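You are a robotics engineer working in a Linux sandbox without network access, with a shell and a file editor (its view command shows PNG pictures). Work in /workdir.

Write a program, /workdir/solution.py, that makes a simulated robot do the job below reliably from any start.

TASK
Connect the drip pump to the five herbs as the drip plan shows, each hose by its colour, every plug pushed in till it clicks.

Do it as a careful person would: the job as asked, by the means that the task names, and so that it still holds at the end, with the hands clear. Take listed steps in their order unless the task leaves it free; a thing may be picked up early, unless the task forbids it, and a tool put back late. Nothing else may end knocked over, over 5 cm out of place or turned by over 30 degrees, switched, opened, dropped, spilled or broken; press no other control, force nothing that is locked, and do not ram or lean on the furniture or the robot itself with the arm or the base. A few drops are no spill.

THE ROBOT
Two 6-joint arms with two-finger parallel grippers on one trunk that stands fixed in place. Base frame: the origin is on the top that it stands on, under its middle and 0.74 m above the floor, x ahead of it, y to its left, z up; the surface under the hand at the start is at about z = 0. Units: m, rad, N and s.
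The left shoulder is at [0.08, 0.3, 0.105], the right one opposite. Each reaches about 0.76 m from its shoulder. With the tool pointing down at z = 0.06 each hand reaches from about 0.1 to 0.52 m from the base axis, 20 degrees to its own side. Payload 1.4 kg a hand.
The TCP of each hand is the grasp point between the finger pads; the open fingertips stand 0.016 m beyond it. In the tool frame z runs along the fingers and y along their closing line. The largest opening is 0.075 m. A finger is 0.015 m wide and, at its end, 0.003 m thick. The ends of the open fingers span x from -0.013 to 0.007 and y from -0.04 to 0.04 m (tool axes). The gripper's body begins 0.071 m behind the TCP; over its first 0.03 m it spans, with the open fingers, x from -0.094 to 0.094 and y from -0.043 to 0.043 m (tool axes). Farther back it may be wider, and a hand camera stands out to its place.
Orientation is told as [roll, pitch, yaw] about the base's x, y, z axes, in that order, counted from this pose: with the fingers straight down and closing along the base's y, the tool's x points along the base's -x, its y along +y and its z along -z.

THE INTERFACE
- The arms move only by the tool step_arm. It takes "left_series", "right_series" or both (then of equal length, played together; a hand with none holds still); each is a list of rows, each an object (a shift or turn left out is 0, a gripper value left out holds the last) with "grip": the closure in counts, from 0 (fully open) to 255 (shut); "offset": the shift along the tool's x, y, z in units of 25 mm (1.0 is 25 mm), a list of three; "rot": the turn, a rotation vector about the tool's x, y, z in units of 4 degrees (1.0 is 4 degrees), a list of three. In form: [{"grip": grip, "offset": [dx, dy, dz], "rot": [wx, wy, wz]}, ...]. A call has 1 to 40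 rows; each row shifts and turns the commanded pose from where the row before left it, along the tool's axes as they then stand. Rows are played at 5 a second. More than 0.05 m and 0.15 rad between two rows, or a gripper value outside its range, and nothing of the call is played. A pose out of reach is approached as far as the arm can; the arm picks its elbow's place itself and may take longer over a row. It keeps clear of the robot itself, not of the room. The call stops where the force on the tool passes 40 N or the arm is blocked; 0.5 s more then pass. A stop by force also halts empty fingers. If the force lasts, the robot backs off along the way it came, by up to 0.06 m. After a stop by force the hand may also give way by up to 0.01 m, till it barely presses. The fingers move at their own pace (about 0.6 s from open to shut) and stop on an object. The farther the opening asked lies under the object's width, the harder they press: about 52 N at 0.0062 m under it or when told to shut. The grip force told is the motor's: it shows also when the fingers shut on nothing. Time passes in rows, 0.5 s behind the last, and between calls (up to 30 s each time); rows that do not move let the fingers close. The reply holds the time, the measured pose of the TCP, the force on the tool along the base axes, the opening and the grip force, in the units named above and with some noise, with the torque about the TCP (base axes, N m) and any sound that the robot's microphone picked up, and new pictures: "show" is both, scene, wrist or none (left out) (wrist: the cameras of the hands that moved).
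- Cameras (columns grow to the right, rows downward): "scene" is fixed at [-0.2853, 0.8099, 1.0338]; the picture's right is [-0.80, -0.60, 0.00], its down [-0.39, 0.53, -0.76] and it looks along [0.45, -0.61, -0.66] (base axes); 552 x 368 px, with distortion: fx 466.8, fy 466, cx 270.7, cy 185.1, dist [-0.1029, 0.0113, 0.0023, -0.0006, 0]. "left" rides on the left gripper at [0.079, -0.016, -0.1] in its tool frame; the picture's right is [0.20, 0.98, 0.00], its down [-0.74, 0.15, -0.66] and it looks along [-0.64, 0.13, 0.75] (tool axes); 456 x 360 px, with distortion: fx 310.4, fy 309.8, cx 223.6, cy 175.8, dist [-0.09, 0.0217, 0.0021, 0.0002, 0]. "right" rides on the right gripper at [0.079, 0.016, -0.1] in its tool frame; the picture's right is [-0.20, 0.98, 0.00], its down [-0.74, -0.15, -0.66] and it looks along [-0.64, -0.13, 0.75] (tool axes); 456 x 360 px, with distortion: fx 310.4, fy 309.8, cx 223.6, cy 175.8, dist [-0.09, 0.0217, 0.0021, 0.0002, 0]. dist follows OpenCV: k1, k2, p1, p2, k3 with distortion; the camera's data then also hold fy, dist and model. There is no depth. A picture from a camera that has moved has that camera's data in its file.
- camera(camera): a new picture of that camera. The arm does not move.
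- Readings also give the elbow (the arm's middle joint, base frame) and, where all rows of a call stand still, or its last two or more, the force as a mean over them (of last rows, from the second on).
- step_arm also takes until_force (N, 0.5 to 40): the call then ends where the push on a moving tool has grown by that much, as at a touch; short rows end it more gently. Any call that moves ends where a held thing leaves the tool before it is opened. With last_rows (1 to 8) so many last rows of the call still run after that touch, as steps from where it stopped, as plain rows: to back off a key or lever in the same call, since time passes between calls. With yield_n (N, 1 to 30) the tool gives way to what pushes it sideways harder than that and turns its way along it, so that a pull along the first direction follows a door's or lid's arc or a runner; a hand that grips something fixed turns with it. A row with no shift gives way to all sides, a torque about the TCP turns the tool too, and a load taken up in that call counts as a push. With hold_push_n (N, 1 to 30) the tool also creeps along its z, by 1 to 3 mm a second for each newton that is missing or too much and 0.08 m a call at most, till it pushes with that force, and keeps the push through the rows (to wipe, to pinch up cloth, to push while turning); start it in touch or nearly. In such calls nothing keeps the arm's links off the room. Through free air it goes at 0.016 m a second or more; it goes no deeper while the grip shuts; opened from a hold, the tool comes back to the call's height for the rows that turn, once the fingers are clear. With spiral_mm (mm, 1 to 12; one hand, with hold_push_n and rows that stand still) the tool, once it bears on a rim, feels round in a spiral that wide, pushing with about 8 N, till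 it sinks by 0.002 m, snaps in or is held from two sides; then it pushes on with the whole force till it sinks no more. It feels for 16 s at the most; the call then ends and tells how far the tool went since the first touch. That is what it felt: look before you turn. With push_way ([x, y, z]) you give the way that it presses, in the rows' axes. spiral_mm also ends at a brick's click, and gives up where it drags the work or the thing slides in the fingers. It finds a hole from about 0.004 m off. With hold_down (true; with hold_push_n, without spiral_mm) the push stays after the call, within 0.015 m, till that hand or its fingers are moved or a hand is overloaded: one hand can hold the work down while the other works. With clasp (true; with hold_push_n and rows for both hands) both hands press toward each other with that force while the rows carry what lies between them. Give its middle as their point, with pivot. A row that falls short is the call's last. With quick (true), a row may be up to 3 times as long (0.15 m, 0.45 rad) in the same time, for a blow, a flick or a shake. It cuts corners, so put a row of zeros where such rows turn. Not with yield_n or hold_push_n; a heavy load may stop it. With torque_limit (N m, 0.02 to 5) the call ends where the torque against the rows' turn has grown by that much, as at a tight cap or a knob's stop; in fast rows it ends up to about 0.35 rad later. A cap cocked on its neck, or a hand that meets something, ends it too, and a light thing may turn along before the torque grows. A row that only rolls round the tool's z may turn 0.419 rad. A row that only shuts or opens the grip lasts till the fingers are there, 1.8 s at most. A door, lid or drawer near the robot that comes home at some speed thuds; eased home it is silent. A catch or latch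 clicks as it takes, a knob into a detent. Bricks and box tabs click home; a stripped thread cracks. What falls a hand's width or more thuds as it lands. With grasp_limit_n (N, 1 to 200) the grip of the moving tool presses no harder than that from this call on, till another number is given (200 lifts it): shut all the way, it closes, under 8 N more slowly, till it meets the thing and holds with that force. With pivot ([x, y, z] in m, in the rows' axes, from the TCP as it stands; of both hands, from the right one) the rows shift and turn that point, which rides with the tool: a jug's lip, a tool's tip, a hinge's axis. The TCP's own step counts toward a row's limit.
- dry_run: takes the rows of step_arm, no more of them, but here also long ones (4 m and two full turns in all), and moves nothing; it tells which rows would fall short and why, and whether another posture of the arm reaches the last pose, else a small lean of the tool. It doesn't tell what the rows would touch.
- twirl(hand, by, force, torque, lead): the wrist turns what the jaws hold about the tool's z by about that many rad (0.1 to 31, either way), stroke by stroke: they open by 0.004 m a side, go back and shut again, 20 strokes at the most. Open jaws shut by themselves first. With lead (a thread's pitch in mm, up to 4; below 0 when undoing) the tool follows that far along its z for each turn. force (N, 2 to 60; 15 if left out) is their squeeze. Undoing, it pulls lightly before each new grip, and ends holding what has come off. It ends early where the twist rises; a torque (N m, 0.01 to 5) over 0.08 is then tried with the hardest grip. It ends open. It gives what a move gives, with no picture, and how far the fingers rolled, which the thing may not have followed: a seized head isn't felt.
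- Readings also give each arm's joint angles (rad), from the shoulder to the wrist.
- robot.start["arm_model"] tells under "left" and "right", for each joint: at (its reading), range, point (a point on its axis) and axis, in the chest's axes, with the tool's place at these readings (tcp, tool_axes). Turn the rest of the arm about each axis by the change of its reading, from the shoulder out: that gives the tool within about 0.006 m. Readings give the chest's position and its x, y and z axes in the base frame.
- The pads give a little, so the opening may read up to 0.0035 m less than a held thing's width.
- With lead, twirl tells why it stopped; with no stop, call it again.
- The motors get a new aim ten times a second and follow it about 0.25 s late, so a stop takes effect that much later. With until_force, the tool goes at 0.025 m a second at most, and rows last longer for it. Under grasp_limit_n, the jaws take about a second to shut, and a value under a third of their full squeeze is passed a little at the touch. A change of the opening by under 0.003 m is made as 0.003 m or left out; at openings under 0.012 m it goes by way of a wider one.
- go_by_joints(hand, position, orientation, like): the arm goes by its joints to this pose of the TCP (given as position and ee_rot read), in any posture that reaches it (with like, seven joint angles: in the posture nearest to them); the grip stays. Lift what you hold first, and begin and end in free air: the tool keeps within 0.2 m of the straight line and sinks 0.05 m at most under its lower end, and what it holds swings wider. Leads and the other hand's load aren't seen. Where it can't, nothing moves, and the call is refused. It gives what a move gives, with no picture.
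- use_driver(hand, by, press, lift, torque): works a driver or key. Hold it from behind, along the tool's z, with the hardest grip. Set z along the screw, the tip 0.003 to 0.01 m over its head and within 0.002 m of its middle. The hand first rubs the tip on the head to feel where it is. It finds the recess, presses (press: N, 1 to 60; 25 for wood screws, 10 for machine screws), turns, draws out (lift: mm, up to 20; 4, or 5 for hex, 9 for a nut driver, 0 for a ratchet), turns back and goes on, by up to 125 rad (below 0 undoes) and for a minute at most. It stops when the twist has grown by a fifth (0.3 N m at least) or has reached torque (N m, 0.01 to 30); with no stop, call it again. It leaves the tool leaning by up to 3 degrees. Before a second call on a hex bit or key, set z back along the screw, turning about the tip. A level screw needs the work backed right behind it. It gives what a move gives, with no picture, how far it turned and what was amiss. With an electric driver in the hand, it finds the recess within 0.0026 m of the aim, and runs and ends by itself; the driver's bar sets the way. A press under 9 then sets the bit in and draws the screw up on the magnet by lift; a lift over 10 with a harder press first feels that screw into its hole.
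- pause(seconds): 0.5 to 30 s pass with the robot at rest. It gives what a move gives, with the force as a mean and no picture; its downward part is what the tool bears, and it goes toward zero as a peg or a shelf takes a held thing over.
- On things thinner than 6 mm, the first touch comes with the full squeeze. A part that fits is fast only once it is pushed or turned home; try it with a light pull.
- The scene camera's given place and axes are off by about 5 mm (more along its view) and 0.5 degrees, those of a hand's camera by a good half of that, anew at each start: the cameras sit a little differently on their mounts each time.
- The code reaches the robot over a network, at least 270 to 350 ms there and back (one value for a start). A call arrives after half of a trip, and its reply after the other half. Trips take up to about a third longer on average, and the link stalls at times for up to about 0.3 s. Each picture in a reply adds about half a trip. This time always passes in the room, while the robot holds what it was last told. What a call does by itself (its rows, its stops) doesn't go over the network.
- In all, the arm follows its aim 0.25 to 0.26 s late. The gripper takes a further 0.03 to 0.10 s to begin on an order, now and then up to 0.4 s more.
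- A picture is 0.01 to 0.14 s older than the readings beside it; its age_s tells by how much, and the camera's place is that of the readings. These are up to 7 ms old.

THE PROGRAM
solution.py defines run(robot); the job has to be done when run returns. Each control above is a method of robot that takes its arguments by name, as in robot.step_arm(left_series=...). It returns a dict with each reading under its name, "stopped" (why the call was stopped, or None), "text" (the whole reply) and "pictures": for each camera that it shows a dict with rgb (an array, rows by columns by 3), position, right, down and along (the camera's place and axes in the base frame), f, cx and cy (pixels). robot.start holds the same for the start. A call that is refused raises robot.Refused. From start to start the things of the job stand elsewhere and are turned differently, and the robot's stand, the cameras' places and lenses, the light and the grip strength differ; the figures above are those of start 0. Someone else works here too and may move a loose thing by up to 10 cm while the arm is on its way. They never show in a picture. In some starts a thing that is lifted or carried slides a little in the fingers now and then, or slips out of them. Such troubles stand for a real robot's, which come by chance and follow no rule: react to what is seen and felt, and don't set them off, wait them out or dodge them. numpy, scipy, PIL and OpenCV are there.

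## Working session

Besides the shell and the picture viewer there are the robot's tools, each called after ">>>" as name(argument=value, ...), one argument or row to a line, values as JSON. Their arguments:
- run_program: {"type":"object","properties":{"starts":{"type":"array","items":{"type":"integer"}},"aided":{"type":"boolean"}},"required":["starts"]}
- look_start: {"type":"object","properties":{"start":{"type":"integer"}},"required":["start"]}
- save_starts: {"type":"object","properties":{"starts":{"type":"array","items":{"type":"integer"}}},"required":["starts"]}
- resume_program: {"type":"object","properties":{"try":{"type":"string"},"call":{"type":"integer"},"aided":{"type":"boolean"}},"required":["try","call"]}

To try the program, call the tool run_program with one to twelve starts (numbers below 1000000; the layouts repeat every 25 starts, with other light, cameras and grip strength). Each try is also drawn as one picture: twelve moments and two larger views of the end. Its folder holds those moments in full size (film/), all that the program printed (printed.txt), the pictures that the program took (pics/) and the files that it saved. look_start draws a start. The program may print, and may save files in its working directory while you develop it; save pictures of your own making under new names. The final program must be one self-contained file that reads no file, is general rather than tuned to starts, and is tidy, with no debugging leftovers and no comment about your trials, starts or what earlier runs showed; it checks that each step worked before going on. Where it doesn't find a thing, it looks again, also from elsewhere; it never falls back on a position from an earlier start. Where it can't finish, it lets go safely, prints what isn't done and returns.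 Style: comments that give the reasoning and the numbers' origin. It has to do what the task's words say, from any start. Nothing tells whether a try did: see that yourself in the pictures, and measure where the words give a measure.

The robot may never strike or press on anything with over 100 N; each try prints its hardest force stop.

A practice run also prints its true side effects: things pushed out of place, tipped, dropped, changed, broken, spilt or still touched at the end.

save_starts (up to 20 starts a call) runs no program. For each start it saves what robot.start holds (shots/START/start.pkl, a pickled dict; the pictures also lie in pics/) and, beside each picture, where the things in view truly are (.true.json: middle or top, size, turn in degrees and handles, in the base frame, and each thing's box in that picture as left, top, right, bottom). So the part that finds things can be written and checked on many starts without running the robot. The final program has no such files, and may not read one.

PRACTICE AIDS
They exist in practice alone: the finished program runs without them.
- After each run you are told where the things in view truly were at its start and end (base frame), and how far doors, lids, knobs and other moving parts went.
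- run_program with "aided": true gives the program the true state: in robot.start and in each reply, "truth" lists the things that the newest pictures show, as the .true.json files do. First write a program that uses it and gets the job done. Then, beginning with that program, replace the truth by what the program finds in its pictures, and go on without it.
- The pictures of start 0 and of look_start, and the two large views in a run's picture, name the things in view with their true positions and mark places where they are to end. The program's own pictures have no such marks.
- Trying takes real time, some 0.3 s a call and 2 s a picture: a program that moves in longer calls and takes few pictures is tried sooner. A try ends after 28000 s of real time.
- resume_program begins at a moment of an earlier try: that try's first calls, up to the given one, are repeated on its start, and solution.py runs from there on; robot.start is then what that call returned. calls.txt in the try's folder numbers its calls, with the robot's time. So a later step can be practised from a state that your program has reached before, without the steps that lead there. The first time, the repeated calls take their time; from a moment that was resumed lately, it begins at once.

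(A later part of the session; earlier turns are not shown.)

```bash
cd /workdir && cat src/10_head.py src/20_arm.py src/50_motion.py
```

```text
"""Connect the drip pump to the herbs as the drip plan shows.

The arms' readings are off by degrees, so the program first calibrates each arm against what
its hand camera sees. It then reads the plan and takes the plugs one by one: find, grasp, line
up with the socket in the hand camera, push till it clicks, check.

Units are m, rad and N. "True" poses are calibrated ones; "read" poses are the robot's own.
"""
import pickle  #DBG

import cv2
import numpy as np
from scipy.optimize import least_squares
from scipy.spatial.transform import Rotation

import builtins  #DBG
def print(*a): builtins.print(*a, file=open("dbg.txt", "a"))  #DBG
UP = np.array([0.0, 0.0, 1.0])

# The parts' sizes, measured in calibrated hand-camera pictures.
BARREL_R, BARREL_HALF = 0.008, 0.014    # a plug's coloured barrel; its middle is the plug's origin
PIN_R, PIN_END = 0.003, 0.026           # the brass pin ahead of it
COLLAR_R, COLLAR_END = 0.004, 0.0218    # the black collar behind it
HOSE_R, HOSE_LENGTH = 0.003, 0.43
SOCKET_Z, PANEL_TOP = 0.050, 0.10       # pump and racks stand in one row, their fronts flush
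# Places along that row, to the left of the pump's middle: outlets 1 to 5, then the six pots.
OUTLETS = [0.08, 0.04, 0.0, -0.04, -0.08]
POTS = [0.38, 0.28, 0.18, -0.18, -0.28, -0.38]
SOCKETS = np.array(OUTLETS + POTS)

# Hose colours as (log R/G, log B/G) once the grey table is made neutral; brass reads as yellow.
CHROMA = {"red": (1.15, -0.12), "green": (-0.35, -0.68), "blue": (-0.5, 0.45),
          "yellow": (0.2, -1.0)}
COLOURS = list(CHROMA) + ["white"]

# A finger's front edge slopes by 42 degrees. With the hand leaning back that much from the plug,
# the finger stays behind the barrel's front and the hand's body clears the pump's tank.
TILT = np.radians(41)


class Trouble(Exception):
    """A step did not work out; the caller decides whether to try again."""


# ---------------------------------------------------------------------------- geometry

POINTING_DOWN = np.diag([-1.0, 1.0, -1.0])


def turn(vector):
    return cv2.Rodrigues(np.asarray(vector, float))[0]


def turn_vector(matrix):
    return Rotation.from_matrix(matrix).as_rotvec()


def wrap(angle):
    return (angle + np.pi) % (2 * np.pi) - np.pi


def heading(yaw, pitch=0.0):
    return np.array([np.cos(yaw) * np.cos(pitch), np.sin(yaw) * np.cos(pitch), np.sin(pitch)])


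def hand_axes(yaw, tilt, roll=0.0):
    """Tool axes with the fingers tilted from straight down toward yaw, rolled about that heading."""
    return turn(yaw * UP) @ turn([roll, 0, 0]) @ turn([0, -tilt, 0]) @ POINTING_DOWN


class Panel:
    """The common front of the pump and the racks."""

    def __init__(self, x, y, yaw):
        self.middle = np.array([x, y, SOCKET_Z])
        self.yaw = yaw
        self.inward = heading(yaw)
        self.left = heading(yaw + np.pi / 2)
        self.seated = {}                # the colour of the plug in each socket that has one

    def socket(self, index):
        return self.middle + np.multiply.outer(SOCKETS[index], self.left)

    def gap(self, points):
        """How far points lie in front of the panel."""
        return (self.middle - points) @ self.inward

    def clearance(self, points):
        """Distance to the panel, to the tank and plants (9 mm behind it, 0.19 m high) and to the
        plan's board (0.1 m behind it)."""
        gap, z = self.gap(points), points[..., 2]
        return np.min([np.maximum(gap, z - PANEL_TOP), np.maximum(gap + 0.009, z - 0.19),
                       gap + 0.1], axis=0)

    def plug_clearance(self, points):
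        """Distance to the seated plugs, which stand out by 0.045 m with the hose's stiff end."""
        ahead = np.maximum(self.gap(points) - 0.045 + BARREL_R, 0)
        return min((np.linalg.norm([ahead, (points - self.socket(index)) @ self.left,
                                    points[:, 2] - SOCKET_Z], axis=0).min() - BARREL_R
                    for index in self.seated), default=1.0)


# ---------------------------------------------------------------------------- arms

class Arm:
    """One arm's kinematics, calibration and latest readings."""

    JOINTS = [0, 1, 3, 4, 5, 6]         # the readings' third joint is a dummy
    # The calibration, as prior and spread: six joint offsets, a shift of the whole arm, the
    # camera's shift and turn on its mount, and for the wrist's pitch and yaw the sag per N m and
    # the play that the hand's weight takes up.
    PRIOR = np.r_[np.zeros(15), np.radians([0.4, 1.0, 1.0, 0.5])]
    SPREAD = np.r_[np.radians([0.7, 0.5, 1.2, 2.5, 2.5, 3.0]), 0.012, 0.006, 0.006,
                   [0.003] * 3, np.radians([0.3] * 3), np.radians([0.2, 0.5, 0.3, 0.2])]
    # Measured: the joints give like springs (N m per rad), and friction makes each trail its
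    # command by a fixed angle.
    STIFFNESS = np.array([250, 250, 250, 15, 17, 15])
    FRICTION = np.array([0.0007, 0.002, 0.0015, 0.007, 0.007, 0.007])
    # Under a push the wrist's pitch and yaw bend further than they read (rad per N m).
    FLEX = np.radians([0, 0, 0, 0.25, 0.7, 0])

    def __init__(self, start, name):
        self.name = name
        self.side = 1 if name == "left" else -1
        model, chest = start["arm_model"][name], np.array(start["chest position"])
        self.zero = np.array(model["at"])[self.JOINTS]
        self.limits = np.array(model["range"])[self.JOINTS]
        self.points = np.array(model["point"])[self.JOINTS] + chest
        axes = np.array(model["axis"])[self.JOINTS]
        self.axes = axes / np.linalg.norm(axes, axis=1, keepdims=True)
        self.tcp = np.array(model["tcp"]) + chest
        self.tool = Rotation.from_matrix(np.array(model["tool_axes"]).T).as_matrix()
        self.calibration = self.PRIOR.copy()
        self.table_colour = None
        self.parked = False
        self.note(start)
        self.aim_at_reading()

    def aim_at_reading(self):
        self.command, self.aim = self.q, self.read      # as joints, and as the pose rows start from
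        self.slack = np.zeros(6)        # how far each joint trails its command through friction

    def note(self, reply):
        self.opening = reply[self.name + "_finger_gap"]
        self.read = (np.array(reply[self.name + "_position"]),
                     Rotation.from_euler("xyz", reply[self.name + "_ee_rot"]).as_matrix()
                     @ POINTING_DOWN)
        # The pose is told more finely than the joints, so these are refined to agree with it.
        q = np.array(reply[self.name + "_joint angles"])[self.JOINTS]
        miss, jacobian = self.miss(q, *self.read)
        self.q = q + np.linalg.solve(jacobian.T @ jacobian + 2e-5 * np.eye(6), jacobian.T @ miss)
        self.force = np.array(reply.get(self.name + "_mean force", reply[self.name + "_ft_force"]))  #DBG

    def chain(self, q):
        """The TCP's place and axes, and a point on and the direction of each joint's axis."""
        axes, shift = np.eye(3), np.zeros(3)
        points, directions = np.empty((6, 3)), np.empty((6, 3))
        for i in range(6):
            points[i], directions[i] = axes @ self.points[i] + shift, axes @ self.axes[i]
            axes = axes @ turn(self.axes[i] * (q[i] - self.zero[i]))
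            shift = points[i] - axes @ self.points[i]
        return axes @ self.tcp + shift, axes @ self.tool, points, directions

    def wrist_load(self, q):
        """The weight's torque on the wrist's pitch and yaw joints, from rough link masses."""
        place, axes, points, directions = self.chain(q)
        masses = np.array([0.45, 0.4, 0.6])
        centres = np.array([(points[3] + points[4]) / 2, points[5], place + axes @ [-0.04, 0, -0.11]])
        return np.array([np.cross(masses[j - 3:] @ (centres[j - 3:] - points[j]), -9.8 * UP)
                         @ directions[j] for j in (3, 4)])

    @staticmethod
    def joint_error(load, calibration):
        error = calibration[:6].copy()
        error[3:5] += calibration[15:17] * load + calibration[17:19] * np.tanh(load / 0.05)
        return error

    def true_pose(self, q):
        place, axes, _, _ = self.chain(q + self.joint_error(self.wrist_load(q), self.calibration))
        return place + self.calibration[6:9], axes

    @property
    def pose(self):
        return self.true_pose(self.q)

    def miss(self, q, place, axes):
        """What posture q lacks of a pose, and the Jacobian; turns count with a lever of 0.1 m."""
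        at, now, points, directions = self.chain(q)
        return (np.r_[place - at, 0.1 * turn_vector(axes @ now.T)],
                np.vstack([np.cross(directions, at - points).T, 0.1 * directions.T]))

    def solve(self, place, axes, q, margin=0.04):
        """Joint readings that give this true pose, or come nearest to it, and the miss left."""
        q = np.array(q, float)
        low, high = self.limits[:, 0] + margin, self.limits[:, 1] - margin
        low[2] = 0.3                    # a straight elbow is a singularity
        for step in range(40):
            if step % 3 == 0:
                error = self.joint_error(self.wrist_load(q), self.calibration)
            miss, jacobian = self.miss(q + error, place - self.calibration[6:9], axes)
            pull = jacobian.T @ miss
            jacobian[:, ((q <= low) & (pull < 0)) | ((q >= high) & (pull > 0))] = 0
            change = np.linalg.solve(jacobian.T @ jacobian + 2e-5 * np.eye(6), jacobian.T @ miss)
            size = np.abs(change).max()
            q = np.clip(q + change * 0.5 / max(size, 0.5), low, high)
            if size < 2e-4 and step % 3 == 0:
                break
        return q, np.linalg.norm(miss)

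    def reach(self, place, axes):
        """As solve, from a posture that faces the place with the wrist turned toward the goal."""
        base = self.points[0]
        bearing = np.arctan2(place[1] - base[1], place[0] - base[0])
        forward = -axes[:, 0] + axes[:, 2]
        twist = wrap(np.arctan2(forward[1], forward[0]) - bearing)
        return self.solve(place, axes, [bearing * self.axes[0, 2], 0.3, 1.7, 1.0, 1.57,
                                        np.clip(twist * self.side, -2, 2)])

    def outline(self, q, opening):
        """Points on the hand's outline: the fingertips first, then the rest."""
        place, axes, points, directions = self.chain(
            q + self.joint_error(self.wrist_load(q), self.calibration))
        half = opening / 2
        corners = [(0.007, half + 0.003, 0.016), (-0.005, half + 0.003, 0.016),
                   (-0.025, half + 0.008, -0.009), (-0.049, half + 0.014, -0.027),
                   (0.007, half + 0.012, -0.02), (0.007, 0.043, -0.06), (0.01, 0.043, -0.09),
                   (-0.09, 0.043, -0.06), (-0.094, 0.043, -0.1), (-0.075, 0.03, -0.19)]
        local = [(x, s * y, z) for x, y, z in corners for s in (1, -1)]
        # The camera is a 25 mm cube on a stalk.
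        local += [(0.085 + x, y - 0.017 * self.side, -0.105 + z)
                  for x, z in ((0.015, 0.012), (0.015, -0.015)) for y in (-0.013, 0.013)]
        # The wrist's yaw motor sticks out 0.055 m along its axis.
        motor = points[4] + 0.055 * self.side * directions[4] + 0.03 * np.r_[np.eye(3), -np.eye(3)]
        return np.vstack([place + np.array(local) @ axes.T, motor]) + self.calibration[6:9]


# ---------------------------------------------------------------------------- motion

OPEN, SHUT = 0, 255


def grip_for(opening):
    return int(round(255 * (1 - opening / 0.075)))


class Rig:
    """Moves the arms through true poses, clear of the table and the panel, and takes pictures."""

    def __init__(self, robot):
        self.robot = robot
        self.arms = [Arm(robot.start, name) for name in ("left", "right")]
        self.panel = Panel(0.41, 0.0, 0.0)      # a cautious bound until it has been seen
        self.reply = robot.start
        self.heard = ""
        self.tether = None              # where the hose in hand is plugged in, and its free length
        self.log = []  #DBG

    def other(self, arm):
        return self.arms[1 - self.arms.index(arm)]

    def take(self, reply):
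        self.reply = reply
        self.heard += "".join(line for line in reply["text"].splitlines() if line.startswith("heard"))
        for arm in self.arms:
            arm.note(reply)
        self.record()  #DBG
        return reply

    def record(self):  #DBG
        self.log.append(dict(self.reply, aims=[a.aim for a in self.arms], commands=[a.command for a in self.arms], slacks=[a.slack for a in self.arms], cals=[a.calibration.copy() for a in self.arms], tabs=[a.table_colour for a in self.arms], panel=(*self.panel.middle[:2], self.panel.yaw), tag=getattr(self, "tag", "")))  #DBG
  #DBG
    def follow(self, arm, path, grip=None, rest=0, look=False, step=0.045):
        """Command these postures in turn, in rows of at most step; rest adds rows that stand still.
        With look, it returns the hand camera's View."""
        rows, arm.parked = [], False
        for q in path:
            (place, axes), (goal, goal_axes) = arm.aim, arm.chain(q)[:2]
            rotation = turn_vector(axes.T @ goal_axes)
            count = int(max(np.linalg.norm(goal - place) / step, np.linalg.norm(rotation) / 0.14)) + 1
            for _ in range(count):
                rows.append({"offset": (axes.T @ (goal - place) / count / 0.025).tolist(),
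                             "rot": (rotation / count / np.radians(4)).tolist()})
                axes = axes @ turn(rotation / count)
            arm.slack = np.clip(arm.slack + q - arm.command, -Arm.FRICTION, Arm.FRICTION)
            arm.command, arm.aim = q, (goal, goal_axes)
        rows = rows + [{} for _ in range(rest)] or [{}]
        if grip is not None:
            rows[0]["grip"] = grip
        while rows:
            now, rows = rows[:40], rows[40:]
            reply = self.take(self.robot.step_arm(**{arm.name + "_series": now},
                                                  show="wrist" if look and not rows else "none"))
            if reply["stopped"]:
                self.reset_aim(arm)
                raise Trouble(f"the {arm.name} arm stopped: {reply['stopped']}")
        return self.look(arm) if look else None

    def look(self, arm):
        pictures = self.reply["pictures"]
        if arm.name not in pictures:
            pictures = self.robot.camera(camera=arm.name)["pictures"]
            self.reply = dict(self.reply, pictures=pictures); self.record()  #DBG
        return View(pictures[arm.name], arm)

    def reset_aim(self, arm):
        """Rows are relative to a commanded pose that the robot doesn't tell, and a stop changes it.
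        One absolute move, to where the hand is, makes it known again."""
        reply = self.reply
        arm.aim_at_reading()
        try:
            self.take(self.robot.go_by_joints(hand=arm.name, position=reply[arm.name + "_position"],
                                              orientation=reply[arm.name + "_ee_rot"],
                                              like=reply[arm.name + "_joint angles"]))
        except self.robot.Refused as refusal:
            print(f"The {arm.name} arm's aim stays as it is: {refusal}")

    def clearance(self, arm, q, opening=0.03):
        """The hand's least distances from the panel and the robot's three feet, and from the table."""
        points = arm.outline(q, opening)
        feet = [(a.points[0, :2], 0.06) for a in self.arms] + [(np.zeros(2), 0.045)]
        room = min(np.maximum(np.linalg.norm(points[:, :2] - middle, axis=1) - radius,
                              points[:, 2] - 0.16).min() for middle, radius in feet)
        return min(self.panel.clearance(points).min(), room), points[:, 2].min()

    def line(self, arm, q, place, axes, spacing=0.02):
        """Joint readings along a straight line from posture q to a true pose."""
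        start, start_axes = arm.true_pose(q)
        rotation = turn_vector(axes @ start_axes.T)
        count = int(max(np.linalg.norm(place - start) / spacing, np.linalg.norm(rotation) / 0.13)) + 1
        path = []
        for share in np.arange(1, count + 1) / count:
            q, _ = arm.solve(start + share * (place - start), turn(share * rotation) @ start_axes, q)
            path.append(q)
        return path

    def slide(self, arm, place, axes, **options):
        """A straight move to a true pose; the hand ends a few millimetres short."""
        return self.follow(arm, self.line(arm, arm.q, place, axes, spacing=0.04), **options)

    def settle(self, arm, place, axes, tolerance=0.001, tries=3):
        """A short straight move to a true pose, with each joint's friction taken up first, repeated
        till the readings agree. Returns what is still missing."""
        for attempt in range(tries):
            path = self.line(arm, arm.q, place, axes)
            move = path[-1] - arm.q
            # Joints that are right to about 0.2 mm at the fingers are left alone.
            wanted = np.abs(move) > [0.0006, 0.0006, 0.0006, 0.0012, 0.0012, 0.008]
            lead = arm.command - arm.q + wanted * (Arm.FRICTION * np.sign(move) - arm.slack)
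            self.follow(arm, [q + lead for q in [arm.q] + path], rest=2)
            now, now_axes = arm.pose
            miss = place - now
            if np.linalg.norm(miss) > 0.003: print("      settle", np.round(miss * 1000, 1), np.round(np.degrees(turn_vector(axes @ now_axes.T)), 1), np.round(arm.force))  #DBG
            if np.linalg.norm(miss) < tolerance or np.linalg.norm(miss) > 0.008 and attempt:
                break                   # there, or blocked
        return miss

    def sweep(self, arm, start, goal, straight):
        """Postures from start to goal, by the joints; with straight, the TCP keeps to a line."""
        ends = arm.true_pose(start)[0], arm.true_pose(goal)[0]
        count = int(max(np.abs(goal - start).max() / 0.12, np.linalg.norm(ends[1] - ends[0]) / 0.04)) + 1
        path = []
        for share in np.arange(1, count + 1) / count:
            q = start + share * (goal - start)
            if straight:
                q, _ = arm.solve(ends[0] + share * (ends[1] - ends[0]), arm.true_pose(q)[1], q)
            path.append(q)
        return path

    def raised(self, arm, q, height, room=0.035):
        """The posture near q with the hand at least that high, and that far back from the panel."""
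        place, axes = arm.true_pose(q)
        points = arm.outline(q, 0.03)
        shift = (max(0.0, height - points[:, 2].min()) * UP
                 - max(0.0, room - self.panel.clearance(points).min()) * self.panel.inward)
        return arm.solve(place + shift, axes, q)[0]

    def route(self, arm, goal, height):
        """A path to a posture: up and back from the panel, across at that height, then down."""
        first, last = self.raised(arm, arm.q, height), self.raised(arm, goal, height)
        middle = arm.reach(np.array([0.26, 0.2 * arm.side, 0.15]), hand_axes(0, np.radians(25)))[0]
        options = []
        for stops, straight in (([], True), ([], False), ([middle], True), ([middle], False)):
            stops = [first] + stops + [last]
            across = [q for a, b in zip(stops, stops[1:]) for q in self.sweep(arm, a, b, straight)]
            room = np.min([self.clearance(arm, q) for q in across] - np.array([0.012, height - 0.015]))
            if self.tether:
                anchor, length = self.tether
                room = min(room, length - max(np.linalg.norm(arm.true_pose(q)[0] - anchor) for q in across))
            options.append((room, across))
            if room > 0:
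                break
        across = max(options, key=lambda option: option[0])[1]
        if room <= 0: print("   tight route", [round(o[0], 3) for o in options])  #DBG
        path = self.sweep(arm, arm.q, first, True) + across + self.sweep(arm, last, goal, True)
        return [q for before, q in zip([arm.q] + path, path) if np.abs(q - before).max() > 1e-3] or [goal]

    def travel(self, arm, goal, height=0.08, **options):
        """Go to a posture over the seated plugs, with the other arm out of the way."""
        self.park(self.other(arm))
        return self.follow(arm, self.route(arm, goal, height), **options)

    def park(self, arm):
        if not arm.parked:
            aside = arm.reach(np.array([0.2, 0.45 * arm.side, 0.16]), hand_axes(0.7 * arm.side, 0.45))[0]
            self.follow(arm, self.route(arm, aside, 0.09))
            arm.parked = True
```

```bash
cd /workdir && cat src/60_hand.py
```

```text
# ---------------------------------------------------------------------------- handling one plug

# Around a plug the fingers open only this far, so as not to take a neighbouring hose with it.
AJAR = 0.023
# A plug whose pin has found the hole stops this far short of home, till it is pushed hard.
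DETENT = 0.005


class Grasp:
    """Where a plug's middle sits in the tool frame, and which way its pin points there."""

    def __init__(self, seat, axis, reverse=False, roll=0.0):
        self.seat, self.axis, self.reverse, self.roll = seat, axis, reverse, roll

    @classmethod
    def planned(cls, tilt=TILT, roll=0.0, reverse=False, depth=0.0055):
        """The hand leans back by tilt and sideways by roll. The fingertips' lowest corners reach
        depth below the barrel's middle, less if rolled, and the pads take the barrel's rear half."""
        up = np.array([-np.sin(tilt), 0, -np.cos(tilt)])
        forward = np.array([-np.cos(tilt), 0, np.sin(tilt)])
        depth = (depth - 0.011 * abs(np.sin(roll))) / np.cos(roll)
        return cls(np.array([0.007, 0, 0.016]) + depth * up + (0.004 + 0.003 * np.cos(tilt)) * forward,
                   -forward if reverse else forward, reverse, roll)

    @property
    def tilt(self):
        return np.arctan2(abs(self.axis[2]), abs(self.axis[0]))

    def measured(self, plug, tool):
        """This grasp as it turned out, from the plug's pose and the tool's."""
        return Grasp(tool[1].T @ (plug.place - tool[0]), tool[1].T @ plug.axis, self.reverse)

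    def pose(self, place, yaw):
        """The tool's pose with the plug lying level at this place."""
        up = np.cross(self.axis, [0, -1.0 if self.reverse else 1.0, 0])
        up /= np.linalg.norm(up)
        axes = turn(yaw * UP) @ turn([self.roll, 0, 0]) @ np.array([self.axis, np.cross(up, self.axis), up])
        return place - axes @ self.seat, axes

    def plug(self, colour, tool):
        return Plug(colour, tool[0] + tool[1] @ self.seat, tool[1] @ self.axis)


def show(p): return '%s %s yaw %.0f pitch %.1f q %.2f' % (p.colour, np.round(p.place * 1000), np.degrees(p.yaw), np.degrees(p.pitch), getattr(p, 'quality', 0))  #DBG
def showg(g): return 'seat %s tilt %.1f skew %.1f roll %.0f%s' % (np.round(g.seat * 1000, 1), np.degrees(g.tilt), np.degrees(g.axis[1]), np.degrees(g.roll), ' rev' * g.reverse)  #DBG
  #DBG
  #DBG
class Hand:
    """What one arm can do with a plug."""

    def __init__(self, rig, arm):
        self.rig, self.arm = rig, arm
        self.grasp = None               # set while something is between the shut fingers
        self.sockets = {}               # where this hand's camera saw the sockets from close by

    def posture(self, grasp, plug, room=0.004):
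        """The posture for this grasp of a plug on the table, if it can be had from above."""
        rig, arm = self.rig, self.arm
        place, axes = grasp.pose(plug.place, plug.yaw)
        q, miss = arm.reach(place, axes)
        if miss > 0.002 or rig.clearance(arm, q, AJAR)[0] < room:
            return None
        above, miss = arm.solve(place + 0.05 * UP, axes, q)
        if miss > 0.01 or rig.clearance(arm, above, AJAR)[0] < room - 0.004:
            return None
        points = arm.outline(q, AJAR)[:14]
        between = (points[:, None] + np.linspace(0, 1, 5)[:, None, None, None] * (points - points[:, None]))
        return q if rig.panel.plug_clearance(between.reshape(-1, 3)) > room - 0.001 else None

    def serves(self, index, grasp=Grasp.planned(), room=0.001):
        """Whether a plug held like this can be pushed home in that socket."""
        panel = self.rig.panel
        q, miss = self.arm.reach(*grasp.pose(panel.socket(index) - BARREL_HALF * panel.inward, panel.yaw))
        return miss < 0.002 and self.rig.clearance(self.arm, q, AJAR)[0] > room

    def hover(self, grasp, plug, opening=AJAR):
        """Go above a plug and look at it, steeply if possible, so that its pin shows."""
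        rig, arm = self.rig, self.arm
        q = arm.reach(*grasp.pose(plug.place, plug.yaw))[0]
        for tilt in np.linspace(min(np.radians(22), grasp.tilt), grasp.tilt, 3):
            place, axes = Grasp.planned(tilt, grasp.roll, grasp.reverse).pose(plug.place, plug.yaw)
            above, miss = arm.solve(place + 0.055 * UP, axes, q)
            if miss < 0.01:
                break
        rig.tag = "hover"  #DBG
        return rig.travel(arm, rig.raised(arm, above, 0.0, 0.01), grip=grip_for(opening), rest=2, look=True)

    def approach(self, grasp, plug, height):
        """Bring the fingers to this height over their place at the plug."""
        if self.posture(grasp, plug, room=0.0) is None:
            raise Trouble(f"the {plug.colour} plug does not lie where it can be taken like this")
        place, axes = grasp.pose(plug.place, plug.yaw)
        # Fingers that touch something are not corrected: pressing would make them slide on closing.
        return self.rig.settle(self.arm, place + height * UP, axes, 0.002, tries=2 if height else 1)

    def shut_on(self, grasp, plug):
        self.rig.tag = "shut"  #DBG
        self.rig.follow(self.arm, [], grip=SHUT, rest=1)
        if not self.holds_plug():
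            raise Trouble(f"the fingers did not close on the {plug.colour} plug alone")
        # Closing centres the plug between the fingers and turns it square to them.
        self.grasp = grasp.measured(plug, self.arm.pose)
        self.grasp.seat[1] = self.grasp.axis[1] = 0
        self.grasp.axis /= np.linalg.norm(self.grasp.axis)
        print("   expect ", showg(self.grasp), "gap", self.arm.opening)  #DBG

    def holds_plug(self):
        return 0.0125 < self.arm.opening < 0.0175     # the pads give, so a barrel reads 0.0145

    def pick(self, grasp, plug):
        """Take a plug from the table, starting from hover."""
        self.rig.tag = "near"  #DBG
        self.approach(grasp, plug, 0.018)
        if not grasp.reverse:
            # A last look, in nearly the final posture, takes out what the calibration has missed.
            near = fit_plug(self.rig.look(self.arm), plug, np.array([0.0012, 0.002, 0.0012, 0.03, 0.004]))
            print("   near", show(near))  #DBG
            if near.quality > 0.35:
                plug = near
        self.rig.tag = "down"  #DBG
        miss = self.approach(grasp, plug, 0)
        print("   miss", np.round(miss * 1000, 1))  #DBG
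        self.shut_on(grasp, plug)

    def resting(self):
        """How the hand stands to lay its load down. However that sits, the fingers clear the table."""
        return Grasp.planned(min(self.grasp.tilt, TILT), reverse=self.grasp.reverse, depth=0.002)

    def put_down(self, spot, height=0.08):
        rig, arm = self.rig, self.arm
        rig.tag = "put"  #DBG
        place, axes = self.resting().pose(spot.place, spot.yaw)
        rig.travel(arm, arm.reach(place + 0.02 * UP, axes)[0], height)
        rig.slide(arm, place, axes, rest=1, step=0.007)
        self.let_go()

    def let_go(self):
        rig, arm = self.rig, self.arm
        self.grasp = rig.tether = None
        rig.follow(arm, [], grip=grip_for(AJAR), rest=1)
        place, axes = arm.pose
        rig.tag = "away"  #DBG
        rig.slide(arm, place + 0.035 * UP - 0.012 * rig.panel.inward, axes, rest=1)

    def before(self, socket, gap, shift=np.zeros(3)):
        """The tool's pose with the pin's end that far in front of a socket."""
        panel = self.rig.panel
        return self.grasp.pose(socket - (PIN_END + gap) * panel.inward + shift, panel.yaw)

    def line_up(self, colour, index, taken):
        """Measure the socket and the plug, which may have slid since it was taken, in one picture."""
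        rig, arm, panel = self.rig, self.arm, self.rig.panel
        socket = panel.socket(index)
        # From a little below and aside the camera sees the whole ring over the plug.
        place, axes = self.before(socket, 0.012, -0.012 * UP - 0.0067 * arm.side * panel.left)
        rig.tag = "carry"  #DBG
        if np.linalg.norm(place - arm.pose[0]) > 0.05:
            rig.travel(arm, arm.reach(place + 0.012 * UP - 0.008 * panel.inward, axes)[0])
        rig.tag = "low"  #DBG
        rig.settle(arm, place, axes, 0.003, tries=2)
        if not self.holds_plug():
            raise Trouble(f"the {colour} plug has slipped from the fingers")
        view = rig.look(arm)
        plug = fit_plug(view, taken.plug(colour, view.tool), np.array([0.001, 0.0007, 0.0015, 0.012, 0.008]), True)
        # From behind the pitch shows only to 2 degrees, so only a clear change is believed.
        turned = fit_plug(view, plug, np.array([0.001, 0.0004, 0.0012, 0.012, 0.1]), True)
        print("   in hand", showg(taken.measured(plug, view.tool)), "q %.2f" % plug.quality, "turned %.1f q %.2f" % (np.degrees(turned.pitch - plug.pitch), turned.quality), self.truth(view, plug))  #DBG
        if abs(turned.pitch - plug.pitch) > np.radians(4.5) and turned.quality > plug.quality + 0.03:
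            plug = turned
        self.grasp = taken.measured(plug, view.tool)
        offset, quality = fit_sockets(view, panel, socket[None], np.array([0.001, 0.003, 0.003]))
        print("   ring", np.round(offset * 1000, 1), "q %.2f" % quality)  #DBG
        self.sockets[index] = socket + offset * (quality > 0.3)
        # The tank's and the plants' room is drawn generously, and 4 mm of that may be used up.
        if not self.serves(index, self.grasp, -0.004):
            raise Trouble(f"the {colour} plug sits badly in the fingers")
        return self.sockets[index]

    def truth(self, view, plug):  #DBG
        T = [t for t in self.rig.reply.get("truth", []) if t["name"] == plug.colour + " plug"]  #DBG
        if not T: return ""  #DBG
        t = min(T, key=lambda t: np.linalg.norm(t["centre"] - plug.place))  #DBG
        mid = np.array(t["centre"]) - 0.0035 * plug.axis - [0.4305 - self.rig.panel.middle[0], 0, 0]  #DBG
        return "ERR %s pitch %.1f" % (np.round((plug.place - mid) * 1000), np.degrees(plug.pitch) - t.get("tilt", 90) + 90)  #DBG
  #DBG
    def feel_into(self, socket, lift):
        """Let the pin find the hole, starting that much above it. Returns whether it has."""
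        rig, arm = self.rig, self.arm
        rig.tag = "before"  #DBG
        rig.settle(arm, *self.before(socket, 0.004, lift * UP), 0.0012)
        rig.tag = "spiral"  #DBG
        reply = rig.take(rig.robot.step_arm(**{arm.name + "_series": [{}] * 3}, hold_push_n=8,
                                            spiral_mm=4, push_way=self.grasp.axis.tolist()))
        rig.reset_aim(arm)
        print("   spiral", "sank" if "sank" in (reply["stopped"] or "") else reply["stopped"], self.tell(socket))  #DBG
        # A pin that went straight in has nothing to sink into; one that missed slides far down.
        plug = self.grasp.plug(None, arm.pose)
        tip = plug.place + PIN_END * plug.axis - socket
        depth = tip @ rig.panel.inward
        return "snap" in rig.heard or (np.linalg.norm(tip - depth * rig.panel.inward) < 0.008
                                       and depth > (0.003 if "sank" in (reply["stopped"] or "") else 0.007))

    def tell(self, socket, bend=0):  #DBG
        place, axes = self.arm.true_pose(self.arm.q - bend)  #DBG
        tip = place + axes @ (self.grasp.seat + PIN_END * self.grasp.axis)  #DBG
        twist = turn_vector(axes @ self.before(socket, 0)[1].T)  #DBG
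        return "tip %s twist %s F %s %s" % (np.round((tip - socket) * 1000, 1), np.round(np.degrees(twist), 1), np.round(self.arm.force), self.rig.heard)  #DBG
  #DBG
    def push(self, socket, forces):
        """Push with these forces in turn till the plug clicks. It jams when tilted by 4 degrees and
        the wrist is soft, so each joint is commanded beyond its place by what the force bends it."""
        rig, arm, panel = self.rig, self.arm, self.rig.panel
        pin = self.grasp.seat + PIN_END * self.grasp.axis
        straight = self.before(socket, 0)[1]
        bend, trim = np.zeros(6), np.zeros(3)

        def press(force, leans):
            nonlocal bend, trim
            place, axes = arm.true_pose(arm.q - bend)
            tip, path = place + axes @ pin, []
            for lean in leans + [np.zeros(3)]:
                goal = turn(trim + lean) @ straight
                q = arm.solve(tip - goal @ pin, goal, arm.q)[0]
                _, _, points, directions = arm.chain(q)
                lever = np.cross(directions, tip - points) @ panel.inward
                # The robot stops when a joint trails its command by 0.4 rad.
                torque = lever * min(force, 0.34 / np.abs(lever / Arm.STIFFNESS).max())
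                bend = Arm.FLEX * torque
                path += [q + torque / Arm.STIFFNESS + bend] * (2 if leans else 1)
            rig.follow(arm, path, rest=1, step=0.012)
            left = turn_vector(straight @ arm.true_pose(arm.q - bend)[1].T)
            trim = np.clip(trim + 0.4 * left, -0.06, 0.06)
            print("     F", force, "rock" * bool(leans), self.tell(socket, bend), np.round(np.degrees(trim), 1))  #DBG

        rig.tag = "push"  #DBG
        # Friction holds a slightly cocked pin; rocking by 3 degrees walks it in.
        rocking = [0.05 * way for way in (UP, panel.left, -UP, -panel.left)]
        try:
            for force, leans in [(f, leans) for f in forces for leans in ([[], rocking] if f > 15 else [[]])]:
                if "snap" in rig.heard or not self.holds_plug():
                    break
                press(force, leans)
            press(2, [])                # enough to stay put while the fingers open
        except Trouble as trouble:      # the stop has taken the force off
            print(f"The push ended early: {trouble}.")
        return "snap" in rig.heard

    def insert(self, colour, index):
        """Bring the plug in hand into its socket's hole. The fingers stay on it."""
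        taken = self.grasp
        # The wrist dips under the push, so the pin starts high; its height is also the least sure.
        for lift in (0.001, -0.002, 0.004):
            socket = self.line_up(colour, index, taken)
            self.rig.heard = ""
            if self.feel_into(socket, lift):
                return socket
            self.draw_back()
        raise Trouble(f"the {colour} plug does not find its hole")

    def draw_back(self):
        """Take the pin off the panel; a pin that sticks needs a longer pull."""
        rig, arm, panel = self.rig, self.arm, self.rig.panel
        rig.tag = "out"  #DBG
        for pull in (0.015, 0.015, 0.022):
            plug = self.grasp.plug(None, arm.pose)
            if panel.gap(plug.place) > PIN_END + 0.004:
                break
            rig.slide(arm, *self.grasp.pose(plug.place - pull * panel.inward, panel.yaw), rest=1, step=0.008)

    def press_home(self, colour, index):
        """Take a plug that sits in its hole anew, square to the socket and with the hand flatter,
        which shortens the wrist's lever by a quarter, and push hard. Returns whether it clicked."""
        rig, arm, panel = self.rig, self.arm, self.rig.panel
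        socket = self.sockets.get(index, panel.socket(index))
        plug = Plug(colour, socket - (BARREL_HALF + DETENT) * panel.inward, panel.inward)
        grasp = Grasp.planned(np.radians(55), depth=0.007)
        place, axes = grasp.pose(plug.place, plug.yaw)
        rig.tag = "regrasp"  #DBG
        if self.grasp:
            self.grasp = None
            rig.follow(arm, [], grip=grip_for(AJAR), rest=1)
        else:
            rig.travel(arm, arm.reach(place + 0.03 * UP, axes)[0], grip=grip_for(AJAR))
            rig.settle(arm, place + 0.018 * UP, axes, 0.002, tries=2)
        miss = rig.settle(arm, place, axes, 0.0012)
        print("   regrasp miss", np.round(miss * 1000, 1))  #DBG
        rig.look(arm)  #DBG
        self.shut_on(grasp, plug)
        rig.heard = ""
        clicked = self.push(socket, (5, 11, 17, 22, 26, 30))
        self.let_go()
        return clicked
```

```bash
cd /workdir && cat src/80_job.py
```

```text
# ---------------------------------------------------------------------------- the job

# Left-hand poses (x, y, z, yaw and tilt in degrees), mirrored for the right hand, that show the
# table and the sockets with every joint in several positions. The first three have open fingers.
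SURVEY = [(0.20, 0.20, 0.12, -50, 6), (0.20, 0.30, 0.10, -30, 0), (0.22, 0.36, 0.08, 17, 0),
          (0.20, 0.30, 0.15, 10, 15), (0.32, 0.30, 0.08, 0, 40), (0.26, 0.20, 0.13, -35, 15),
          (0.17, 0.12, 0.19, -65, 20), (0.26, -0.04, 0.08, -60, 38), (0.26, 0.00, 0.14, -5, 20),
          (0.32, 0.04, 0.08, 0, 40), (0.22, 0.04, 0.14, 45, 12), (0.27, 0.27, 0.10, 55, 30)]
# Places to look at when a plug isn't where it was expected; each view covers about 0.3 m.
SEARCH = [np.array([x, y, 0.0]) for x in (0.33, 0.18) for y in (-0.44, -0.22, 0.0, 0.22, 0.44)]


class Job:
    def __init__(self, robot):
        self.rig = Rig(robot)
        self.hands = [Hand(self.rig, arm) for arm in self.rig.arms]
        self.plan = {}
        self.expected = {}      # for each socket of the plan: where its plug was last seen or taken
        self.clicked = set()    # the sockets whose plugs were heard to click

    @property
    def panel(self):
        return self.rig.panel

    # ------------------------------------------------------------------ looking

    def survey(self):
        """Calibrate both arms and find the panel; returns the plugs seen."""
        rig, views = self.rig, []
        for arm in rig.arms:            # the hands start over the racks, close to the plan's board
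            rig.slide(arm, np.array([0.27, 0.28 * arm.side, 0.16]), hand_axes(0, np.radians(12)), rest=2)
            rig.reset_aim(arm)
            print("lag", np.round((arm.command - arm.q) * 1000))  #DBG
        for arm in rig.arms:
            rig.tag = "survey"  #DBG
            for i, (x, y, z, yaw, tilt) in enumerate(SURVEY):
                q, _ = arm.reach(np.array([x, y * arm.side, z]),
                                 hand_axes(np.radians(yaw) * arm.side, np.radians(tilt)))
                views.append(rig.travel(arm, q, 0.07, grip=OPEN if i < 3 else SHUT, rest=2, look=True))
            colours = [view.table_colour() for view in views if view.arm is arm]
            arm.table_colour = np.median([colour for colour in colours if colour is not None], axis=0)
        adjustment = Adjustment(rig.arms, views, rig.panel)
        errors = adjustment.run()
        print("fit", np.round(errors, 2), adjustment.panel.middle, adjustment.panel.yaw)  #DBG
        rig.panel = adjustment.panel
        return adjustment.plugs

    def read_plan(self):
        self.rig.tag = "plan"  #DBG
        for tilt, aside in ((59, 0.18), (56, 0.18), (62, 0.18), (59, 0.12)):
            for arm in sorted(self.rig.arms, key=lambda arm: arm.parked):
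                # From up here the whole plan fits between the fingertips and the picture's edge.
                place = np.array([0.2, self.panel.middle[1] + aside * arm.side, 0.38])
                q, _ = arm.reach(place, hand_axes(-2.4 * aside * arm.side, np.radians(tilt)))
                plan = read_plan(self.rig.travel(arm, q, grip=SHUT, rest=2, look=True), self.panel)
                if plan:
                    return plan
        raise Trouble("the drip plan could not be read")

    def views_of(self, place):
        """Pictures of a place from above, each from another side."""
        rig = self.rig
        for arm in sorted(rig.arms, key=lambda arm: arm.parked):
            bearing = np.arctan2(*(place - arm.points[0])[1::-1])
            for yaw in (0.6 * bearing, 0.6 * bearing + 0.9 * arm.side, 0.6 * bearing - 0.9 * arm.side):
                # This puts the place 0.3 m from the camera, just short of the open fingertips.
                axes = hand_axes(yaw, np.radians(10))
                q, miss = arm.reach(place * [1, 1, 0] - 0.07 * heading(yaw) + 0.15 * UP, axes)
                if miss < 0.02 and rig.clearance(arm, q, 0.075)[0] > 0.02:
                    rig.tag = "find"  #DBG
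                    yield rig.travel(arm, q, grip=OPEN, rest=1, look=True)

    def loose_plugs(self, view, index):
        """The plugs on the table that may be the one for this socket, the likeliest first."""
        colour, other = self.hose_of(index)
        plugs = find_plugs(view, colour, self.panel)
        if other in self.panel.seated:      # seen from above, a seated plug seems to lie farther off
            seated = view.hit(view.project(self.panel.socket(other) - BARREL_HALF * self.panel.inward),
                              BARREL_R * UP)[0]
            plugs = [plug for plug in plugs if np.linalg.norm(plug.place - seated) > 0.025]
        else:
            plugs = [plug for plug in plugs if np.linalg.norm(plug.place - self.expected[index])
                     < np.linalg.norm(plug.place - self.expected[other])]
        return sorted(plugs, key=lambda plug: np.linalg.norm(plug.place - self.expected[index])
                      + 0.1 * (3 - plug.barrel - plug.pin - plug.collar))

    def find(self, index):
        """The loose plug for a socket, as it lies now; None if it isn't on the table."""
        def sightings(place, count):
            for _, view in zip(range(count), self.views_of(place)):
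                yield from self.loose_plugs(view, index)[:1]

        expected = self.expected[index]
        places = sorted(SEARCH, key=lambda place: np.linalg.norm(place - expected))
        for place, count in [(expected, 3)] + [(place, 1) for place in places]:
            plug = next(sightings(place, count), None)
            if plug and not (plug.whole and plug.range < 0.38):     # too far off to tell its way
                self.expected[index] = plug.place
                plug = next(sightings(plug.place, 3), None)
            if plug:
                self.expected[index] = plug.place
                print("  found", show(plug), "match %.2f %.2f %.2f" % (plug.barrel, plug.pin, plug.collar), "moved %.0f" % (1000 * np.linalg.norm(plug.place - expected)))  #DBG
                return plug
        return None

    # ------------------------------------------------------------------ planning

    def hose_of(self, index):
        """The colour that belongs in a socket, and the socket of that hose's other end."""
        return next((colour, sum(ends) - index) for colour, ends in self.plan.items() if index in ends)

    def grasps(self, plug, tilts, rolls, hands=None, **options):
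        """Hands and grasps that can take a plug, in the order of these rolls (degrees) and tilts.
        Next to the panel or to an arm's foot the hand has to lean away."""
        for roll in np.radians([way * roll for roll in rolls for way in ((1, -1) if roll else (1,))]):
            for tilt in tilts:
                grasp = Grasp.planned(tilt, roll, **options)
                for hand in hands or sorted(self.hands, key=lambda hand: hand.arm.parked):
                    if hand.posture(grasp, plug) is not None:
                        yield hand, grasp

    def spots(self, near, yaw, view=None, colour=None):
        """Places and headings on the open table, the nearest to a given one first. Those that a
        view shows other hoses on come late, and those out of the tether's reach not at all."""
        places = np.array([(x, y, BARREL_R) for x in np.arange(0.19, 0.33, 0.02) for y in np.arange(-0.4, 0.41, 0.02)])
        if self.rig.tether:
            anchor, length = self.rig.tether
            places = places[np.linalg.norm(places - anchor, axis=1) < 0.85 * length]
        cost = np.linalg.norm(places - near, axis=1)
        if view and len(places):
            taken = np.max([shade for name, shade in view.shades.items() if name != colour], axis=0)
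            taken = cv2.GaussianBlur(taken, (0, 0), 0.012 * view.focal / 0.3)
            cost += 0.6 * cv2.remap(taken, view.project(places)[None].astype(np.float32), None,
                                    cv2.INTER_LINEAR, borderValue=0.2)[0]
        yaws = np.radians([-80, -60, -40, -20, 20, 40, 60, 80])
        cost, tried = cost[:, None] + 0.12 * np.abs(wrap(yaws - yaw)), []
        for i, k in zip(*np.unravel_index(np.argsort(cost, axis=None), cost.shape)):
            if not any(k == j and np.linalg.norm(places[i] - place) < 0.05 for place, j in tried):
                tried.append((places[i], k))
                yield Plug(colour, places[i], heading(yaws[k]))

    def free_spot(self, hand, grasp, plug, index, view=None):
        """Where a hand can lay a plug so that it can then be taken for its socket. The hose may
        turn it back by 20 degrees."""
        takers = [taker for taker in self.hands if taker.serves(index)]
        upright = Grasp(grasp.seat, grasp.axis, grasp.reverse)
        for spot in self.spots(plug.place, plug.yaw, view, self.hose_of(index)[0]):
            sprung = Plug(None, spot.place, heading(spot.yaw + np.radians(20) * np.sign(spot.yaw)))
            if (any(all(taker.posture(Grasp.planned(), p, 0.02) is not None for p in (sprung, spot))
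                    for taker in takers) and hand.posture(upright, spot, 0.02) is not None):
                return spot
        return None

    def choose(self, plug, index, view, direct, hands=None):
        """The hand and grasp for a plug, and a spot to lay it first if it can't go straight in."""
        # A plug that lies nose down is taken with the hand that much steeper.
        for hand, grasp in self.grasps(plug, [TILT + min(plug.pitch, 0.03)] * direct, [0, 10], hands):
            if hand.serves(index) and plug.pitch < 0.08:
                return hand, grasp, None
        for reverse in (False, True):
            for hand, grasp in self.grasps(plug, np.radians([25, 10, 41]), [0, 12, 22, 30], hands, reverse=reverse):
                spot = self.free_spot(hand, grasp, plug, index, view)
                if spot:
                    return hand, grasp, spot
        return None

    # ------------------------------------------------------------------ doing

    def tether(self, index, length=HOSE_LENGTH):
        """Keep the hand within this much hose of the other end, if that is plugged in."""
        other = self.hose_of(index)[1]
        anchor = self.panel.socket(other) - 0.04 * self.panel.inward
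        self.rig.tether = (anchor, length) if other in self.panel.seated else None

    def moved(self, index, place):
        """Note that a plug was taken to this place, drawing its hose's other end after it."""
        other = self.hose_of(index)[1]
        self.expected[index] = place
        span = self.expected[other] - place
        if other not in self.panel.seated:
            self.expected[other] = place + span * min(1.0, 0.42 / np.linalg.norm(span))

    def tug(self, index, plug):
        """Draw a plug that can't be taken, or isn't on the table, into the open by its hose."""
        colour, other = self.hose_of(index)
        end = plug.place if plug else self.expected[index]

        def holds(view, near, hands=None):
            """Ways to take the hose, the nearest to a place first."""
            stretches = [s for s in find_hose(view, colour, self.panel)
                         if np.linalg.norm([s.place - end, s.place - self.expected[other]], axis=1).min() > 0.05]
            for stretch in sorted(stretches, key=lambda s: np.linalg.norm(s.place - near)):
                for way in (stretch.axis, -stretch.axis):
                    stretch = Plug(colour, stretch.place, way)
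                    for hand, grasp in self.grasps(stretch, np.radians([15]), [0, 12], hands, depth=HOSE_R):
                        yield hand, grasp, stretch

        for share in (0.2, 0.55, 0.2, 0.8):
            view = next(self.views_of(end + share * (self.expected[other] - end)), None)
            hold = next(holds(view, end), None) if view else None
            # Where a hose arches, it seems to lie elsewhere till the camera is in line with it.
            for _ in range(3 if hold else 0):
                hand, grasp, stretch = hold
                print("  tug", hand.arm.name, show(stretch), showg(grasp))  #DBG
                hold = next((h for h in holds(hand.hover(grasp, stretch), stretch.place, [hand])
                             if h[2].axis @ stretch.axis > 0.5), None)
                if not hold:
                    break
                if np.linalg.norm(hold[2].place - stretch.place) < 0.02:
                    return self.draw(*hold, end, index, aloft=plug is None)
        raise Trouble(f"the {colour} hose cannot be reached")

    def draw(self, hand, grasp, stretch, end, index, aloft):
        rig, arm = self.rig, hand.arm
        tail = np.linalg.norm(stretch.place - end)
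        self.tether(index)
        if rig.tether:                  # what is known to be left between the fingers and the socket
            self.tether(index, max(HOSE_LENGTH - 1.2 * tail, np.linalg.norm(stretch.place - rig.tether[0])))
        # Toward the robot and along the hose, so that the plug has to follow.
        ideal = stretch.place + 0.06 * (stretch.place - end) / tail - 0.15 * self.panel.inward
        spot = next((spot for spot in self.spots(ideal, stretch.yaw)
                     if hand.posture(Grasp(grasp.seat, grasp.axis), spot, 0.02) is not None), None)
        if not spot:
            raise Trouble(f"the {stretch.colour} hose is too short to be drawn out")
        rig.tag = "hose"  #DBG
        hand.approach(grasp, stretch, 0.018)
        rig.look(arm)  #DBG
        hand.approach(grasp, stretch, 0)
        rig.follow(arm, [], grip=grip_for(0.003), rest=3)       # half its width: firm, not crushing
        print("   gap", arm.opening, "to", show(spot))  #DBG
        if arm.opening < 0.0036:
            raise Trouble(f"the fingers missed the {stretch.colour} hose")
        hand.grasp = grasp
        # A plug that lies up on the racks is lifted off rather than pulled over their edge.
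        hand.put_down(spot, 0.16 if aloft else 0.04)
        self.moved(index, spot.place + tail * (end - spot.place) / np.linalg.norm(end - spot.place) * [1, 1, 0])

    def fetch(self, index, setbacks):
        """Bring a loose plug one step nearer to its socket. After setbacks it is first laid
        elsewhere, or drawn out by its hose."""
        colour = self.hose_of(index)[0]
        direct, by_hose = setbacks % 4 < 2, setbacks % 4 == 3
        plug = self.find(index)
        self.tether(index)
        way = self.choose(plug, index, plug.view, direct) if plug and not by_hose else None
        self.rig.tether = None
        if not way:
            return self.tug(index, plug)
        hand, grasp, spot = way
        print("  take", hand.arm.name, showg(grasp), "->", show(spot) if spot else index, "t %.0f" % self.rig.reply["time"])  #DBG
        overview, view = plug.view, hand.hover(grasp, plug)
        # It may have been moved meanwhile. White doesn't always show in the hand's shadow.
        seen = [p for p in self.loose_plugs(view, index) if np.linalg.norm(p.place - plug.place) < 0.03]
        print("   seen", [show(p) for p in seen])  #DBG
        if seen and abs(seen[0].axis @ plug.axis) > 0.8:
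            plug = Plug(colour, seen[0].place, seen[0].axis * np.sign(seen[0].axis @ plug.axis))
        elif seen or grasp.reverse:
            raise Trouble(f"the {colour} plug is not where it was seen")
        if not grasp.reverse:
            plug = fit_plug(view, plug, np.array([0.003, 0.0015 if seen else 0.003, 0.0015, 0.08, 0.12]))
            print("   fit ", show(plug), hand.truth(view, plug))  #DBG
            if plug.quality < 0.35:
                raise Trouble(f"the {colour} plug is not where it was seen")
        self.tether(index)
        way = self.choose(plug, index, overview, direct, [hand])
        if not way or way[1].reverse != grasp.reverse:
            raise Trouble(f"the {colour} plug does not lie where it can be taken")
        _, grasp, spot = way
        print("   now", showg(grasp), "->", show(spot) if spot else index)  #DBG
        hand.pick(grasp, plug)
        if spot:
            self.moved(index, spot.place)
            return hand.put_down(spot)
        self.moved(index, self.panel.socket(index) - 0.06 * self.panel.inward)
        socket = hand.insert(colour, index)
        self.panel.seated[index] = colour
        # Push fits take up to 25 N. More than 21 N takes a flatter hand than a pick allows.
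        if hand.push(socket, (4, 10, 16, 21)):
            self.clicked.add(index)
            hand.let_go()
        elif hand.press_home(colour, index):
            self.clicked.add(index)

    def standing_out(self, index):
        """Look at a socket: how far its plug is short of home, or None if it holds no such plug."""
        panel, colour = self.panel, self.hose_of(index)[0]
        plug = Plug(colour, panel.socket(index) - (BARREL_HALF + DETENT / 2) * panel.inward, panel.inward)
        for hand in sorted(self.hands, key=lambda hand: hand.arm.parked):
            if hand.serves(index):
                view = hand.hover(Grasp.planned(), plug, 0.075)
                self.rig.log[-1]["tag"] = "check"  #DBG
                seen = fit_plug(view, plug, np.array([0.002, 0.002, 0.0004, 0.02, 0.01]))
                share = PlugPatch(view, colour, seen.place).match(seen.place, seen.axis)[0]
                print("  check", index, show(seen), "out %.1f share %.2f" % ((panel.gap(seen.place) - BARREL_HALF) * 1000, share), hand.truth(view, seen))  #DBG
                if seen.quality > 0.3:
                    return panel.gap(seen.place) - BARREL_HALF
        return None

    def finish_plug(self, index, setbacks):
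        """Push home a plug that sits in its hole without having clicked, with each hand in turn."""
        if self.standing_out(index) is None:
            del self.panel.seated[index]
            raise Trouble(f"the {self.hose_of(index)[0]} plug has dropped out of its socket")
        hands = [hand for hand in self.hands if hand.serves(index)]
        if not hands[setbacks % len(hands)].press_home(self.hose_of(index)[0], index):
            raise Trouble(f"the {self.hose_of(index)[0]} plug does not click")
        self.clicked.add(index)

    def empty_hands(self, index):
        """After trouble: lay down what is held, away from the panel, and open the fingers."""
        for hand in self.hands:
            try:
                if hand.grasp and hand.holds_plug() and index not in self.panel.seated:
                    hand.draw_back()
                    plug = hand.grasp.plug(None, hand.arm.pose)
                    spot = self.free_spot(hand, hand.resting(), plug, index)
                    if spot:
                        self.moved(index, spot.place)
                        hand.put_down(spot)
            except Trouble as trouble:
                print(f"Letting go where the hand is: {trouble}.")
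            try:
                if hand.grasp or not hand.arm.parked and hand.arm.opening < AJAR - 0.003:
                    hand.let_go()
            except Trouble as trouble:
                print(f"The hand could not be lifted: {trouble}.")
        self.rig.tether = None

    def seat(self, index):
        print("socket", index, self.hose_of(index)[0], "t %.0f" % self.rig.reply["time"])  #DBG
        setbacks = 0
        for _ in range(8):
            if index in self.clicked:
                return
            try:
                (self.finish_plug if index in self.panel.seated else self.fetch)(index, setbacks)
                setbacks = 0
            except Trouble as trouble:
                print(f"Trying again: {trouble}.")
                setbacks += 1
                self.empty_hands(index)

    def check(self):
        """Hoses that cross may have pulled on plugs that were seated before."""
        for index in sorted(self.clicked, key=lambda index: SOCKETS[index]):
            if self.standing_out(index) is None:
                self.clicked.remove(index)
                del self.panel.seated[index]

    def run(self):
        plugs = self.survey()
        print("plugs", [show(p) for p in plugs])  #DBG
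        self.plan = self.read_plan()
        for colour, (outlet, pot) in self.plan.items():
            # The end that lies toward the pot's side goes to the pot, so the hose makes no loop.
            side = np.sign(SOCKETS[pot]) * self.panel.left
            ends = sorted((plug for plug in plugs if plug.colour == colour), key=lambda p: p.place @ side)
            places = [plug.place for plug in ends]
            if not ends:
                places = [np.array([0.3, 0, 0]) + reach * side for reach in (-0.22, 0.22)]
            elif np.linalg.norm(places[0] - places[-1]) < 0.2:      # one end only: the hose runs back
                places = sorted([places[0], places[0] - HOSE_LENGTH * np.sign(ends[0].axis @ side) * side],
                                key=lambda place: place @ side)
            self.expected.update({outlet: places[0], pot: places[-1]})
        # Hoses next to the panel go first, before seated ones hang over them.
        hoses = sorted(self.plan.values(), key=lambda ends: min(self.panel.gap(self.expected[i]) for i in ends))
        for _ in range(ROUNDS):
            for outlet, pot in hoses:
                self.seat(pot)
                self.seat(outlet)
            self.check()
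            if len(self.clicked) == 2 * len(hoses):
                break
        for arm in self.rig.arms:
            self.rig.park(arm)


ROUNDS = 1


def run(robot):
    job = Job(robot)
    try:
        job.run()
    finally:  #DBG
        builtins.print("clicked", sorted(job.clicked), "seated", sorted(job.panel.seated), "t %.0f" % job.rig.reply["time"])  #DBG
        pickle.dump((robot.start, job.rig.log), open("log.pkl", "wb"))  #DBG
```

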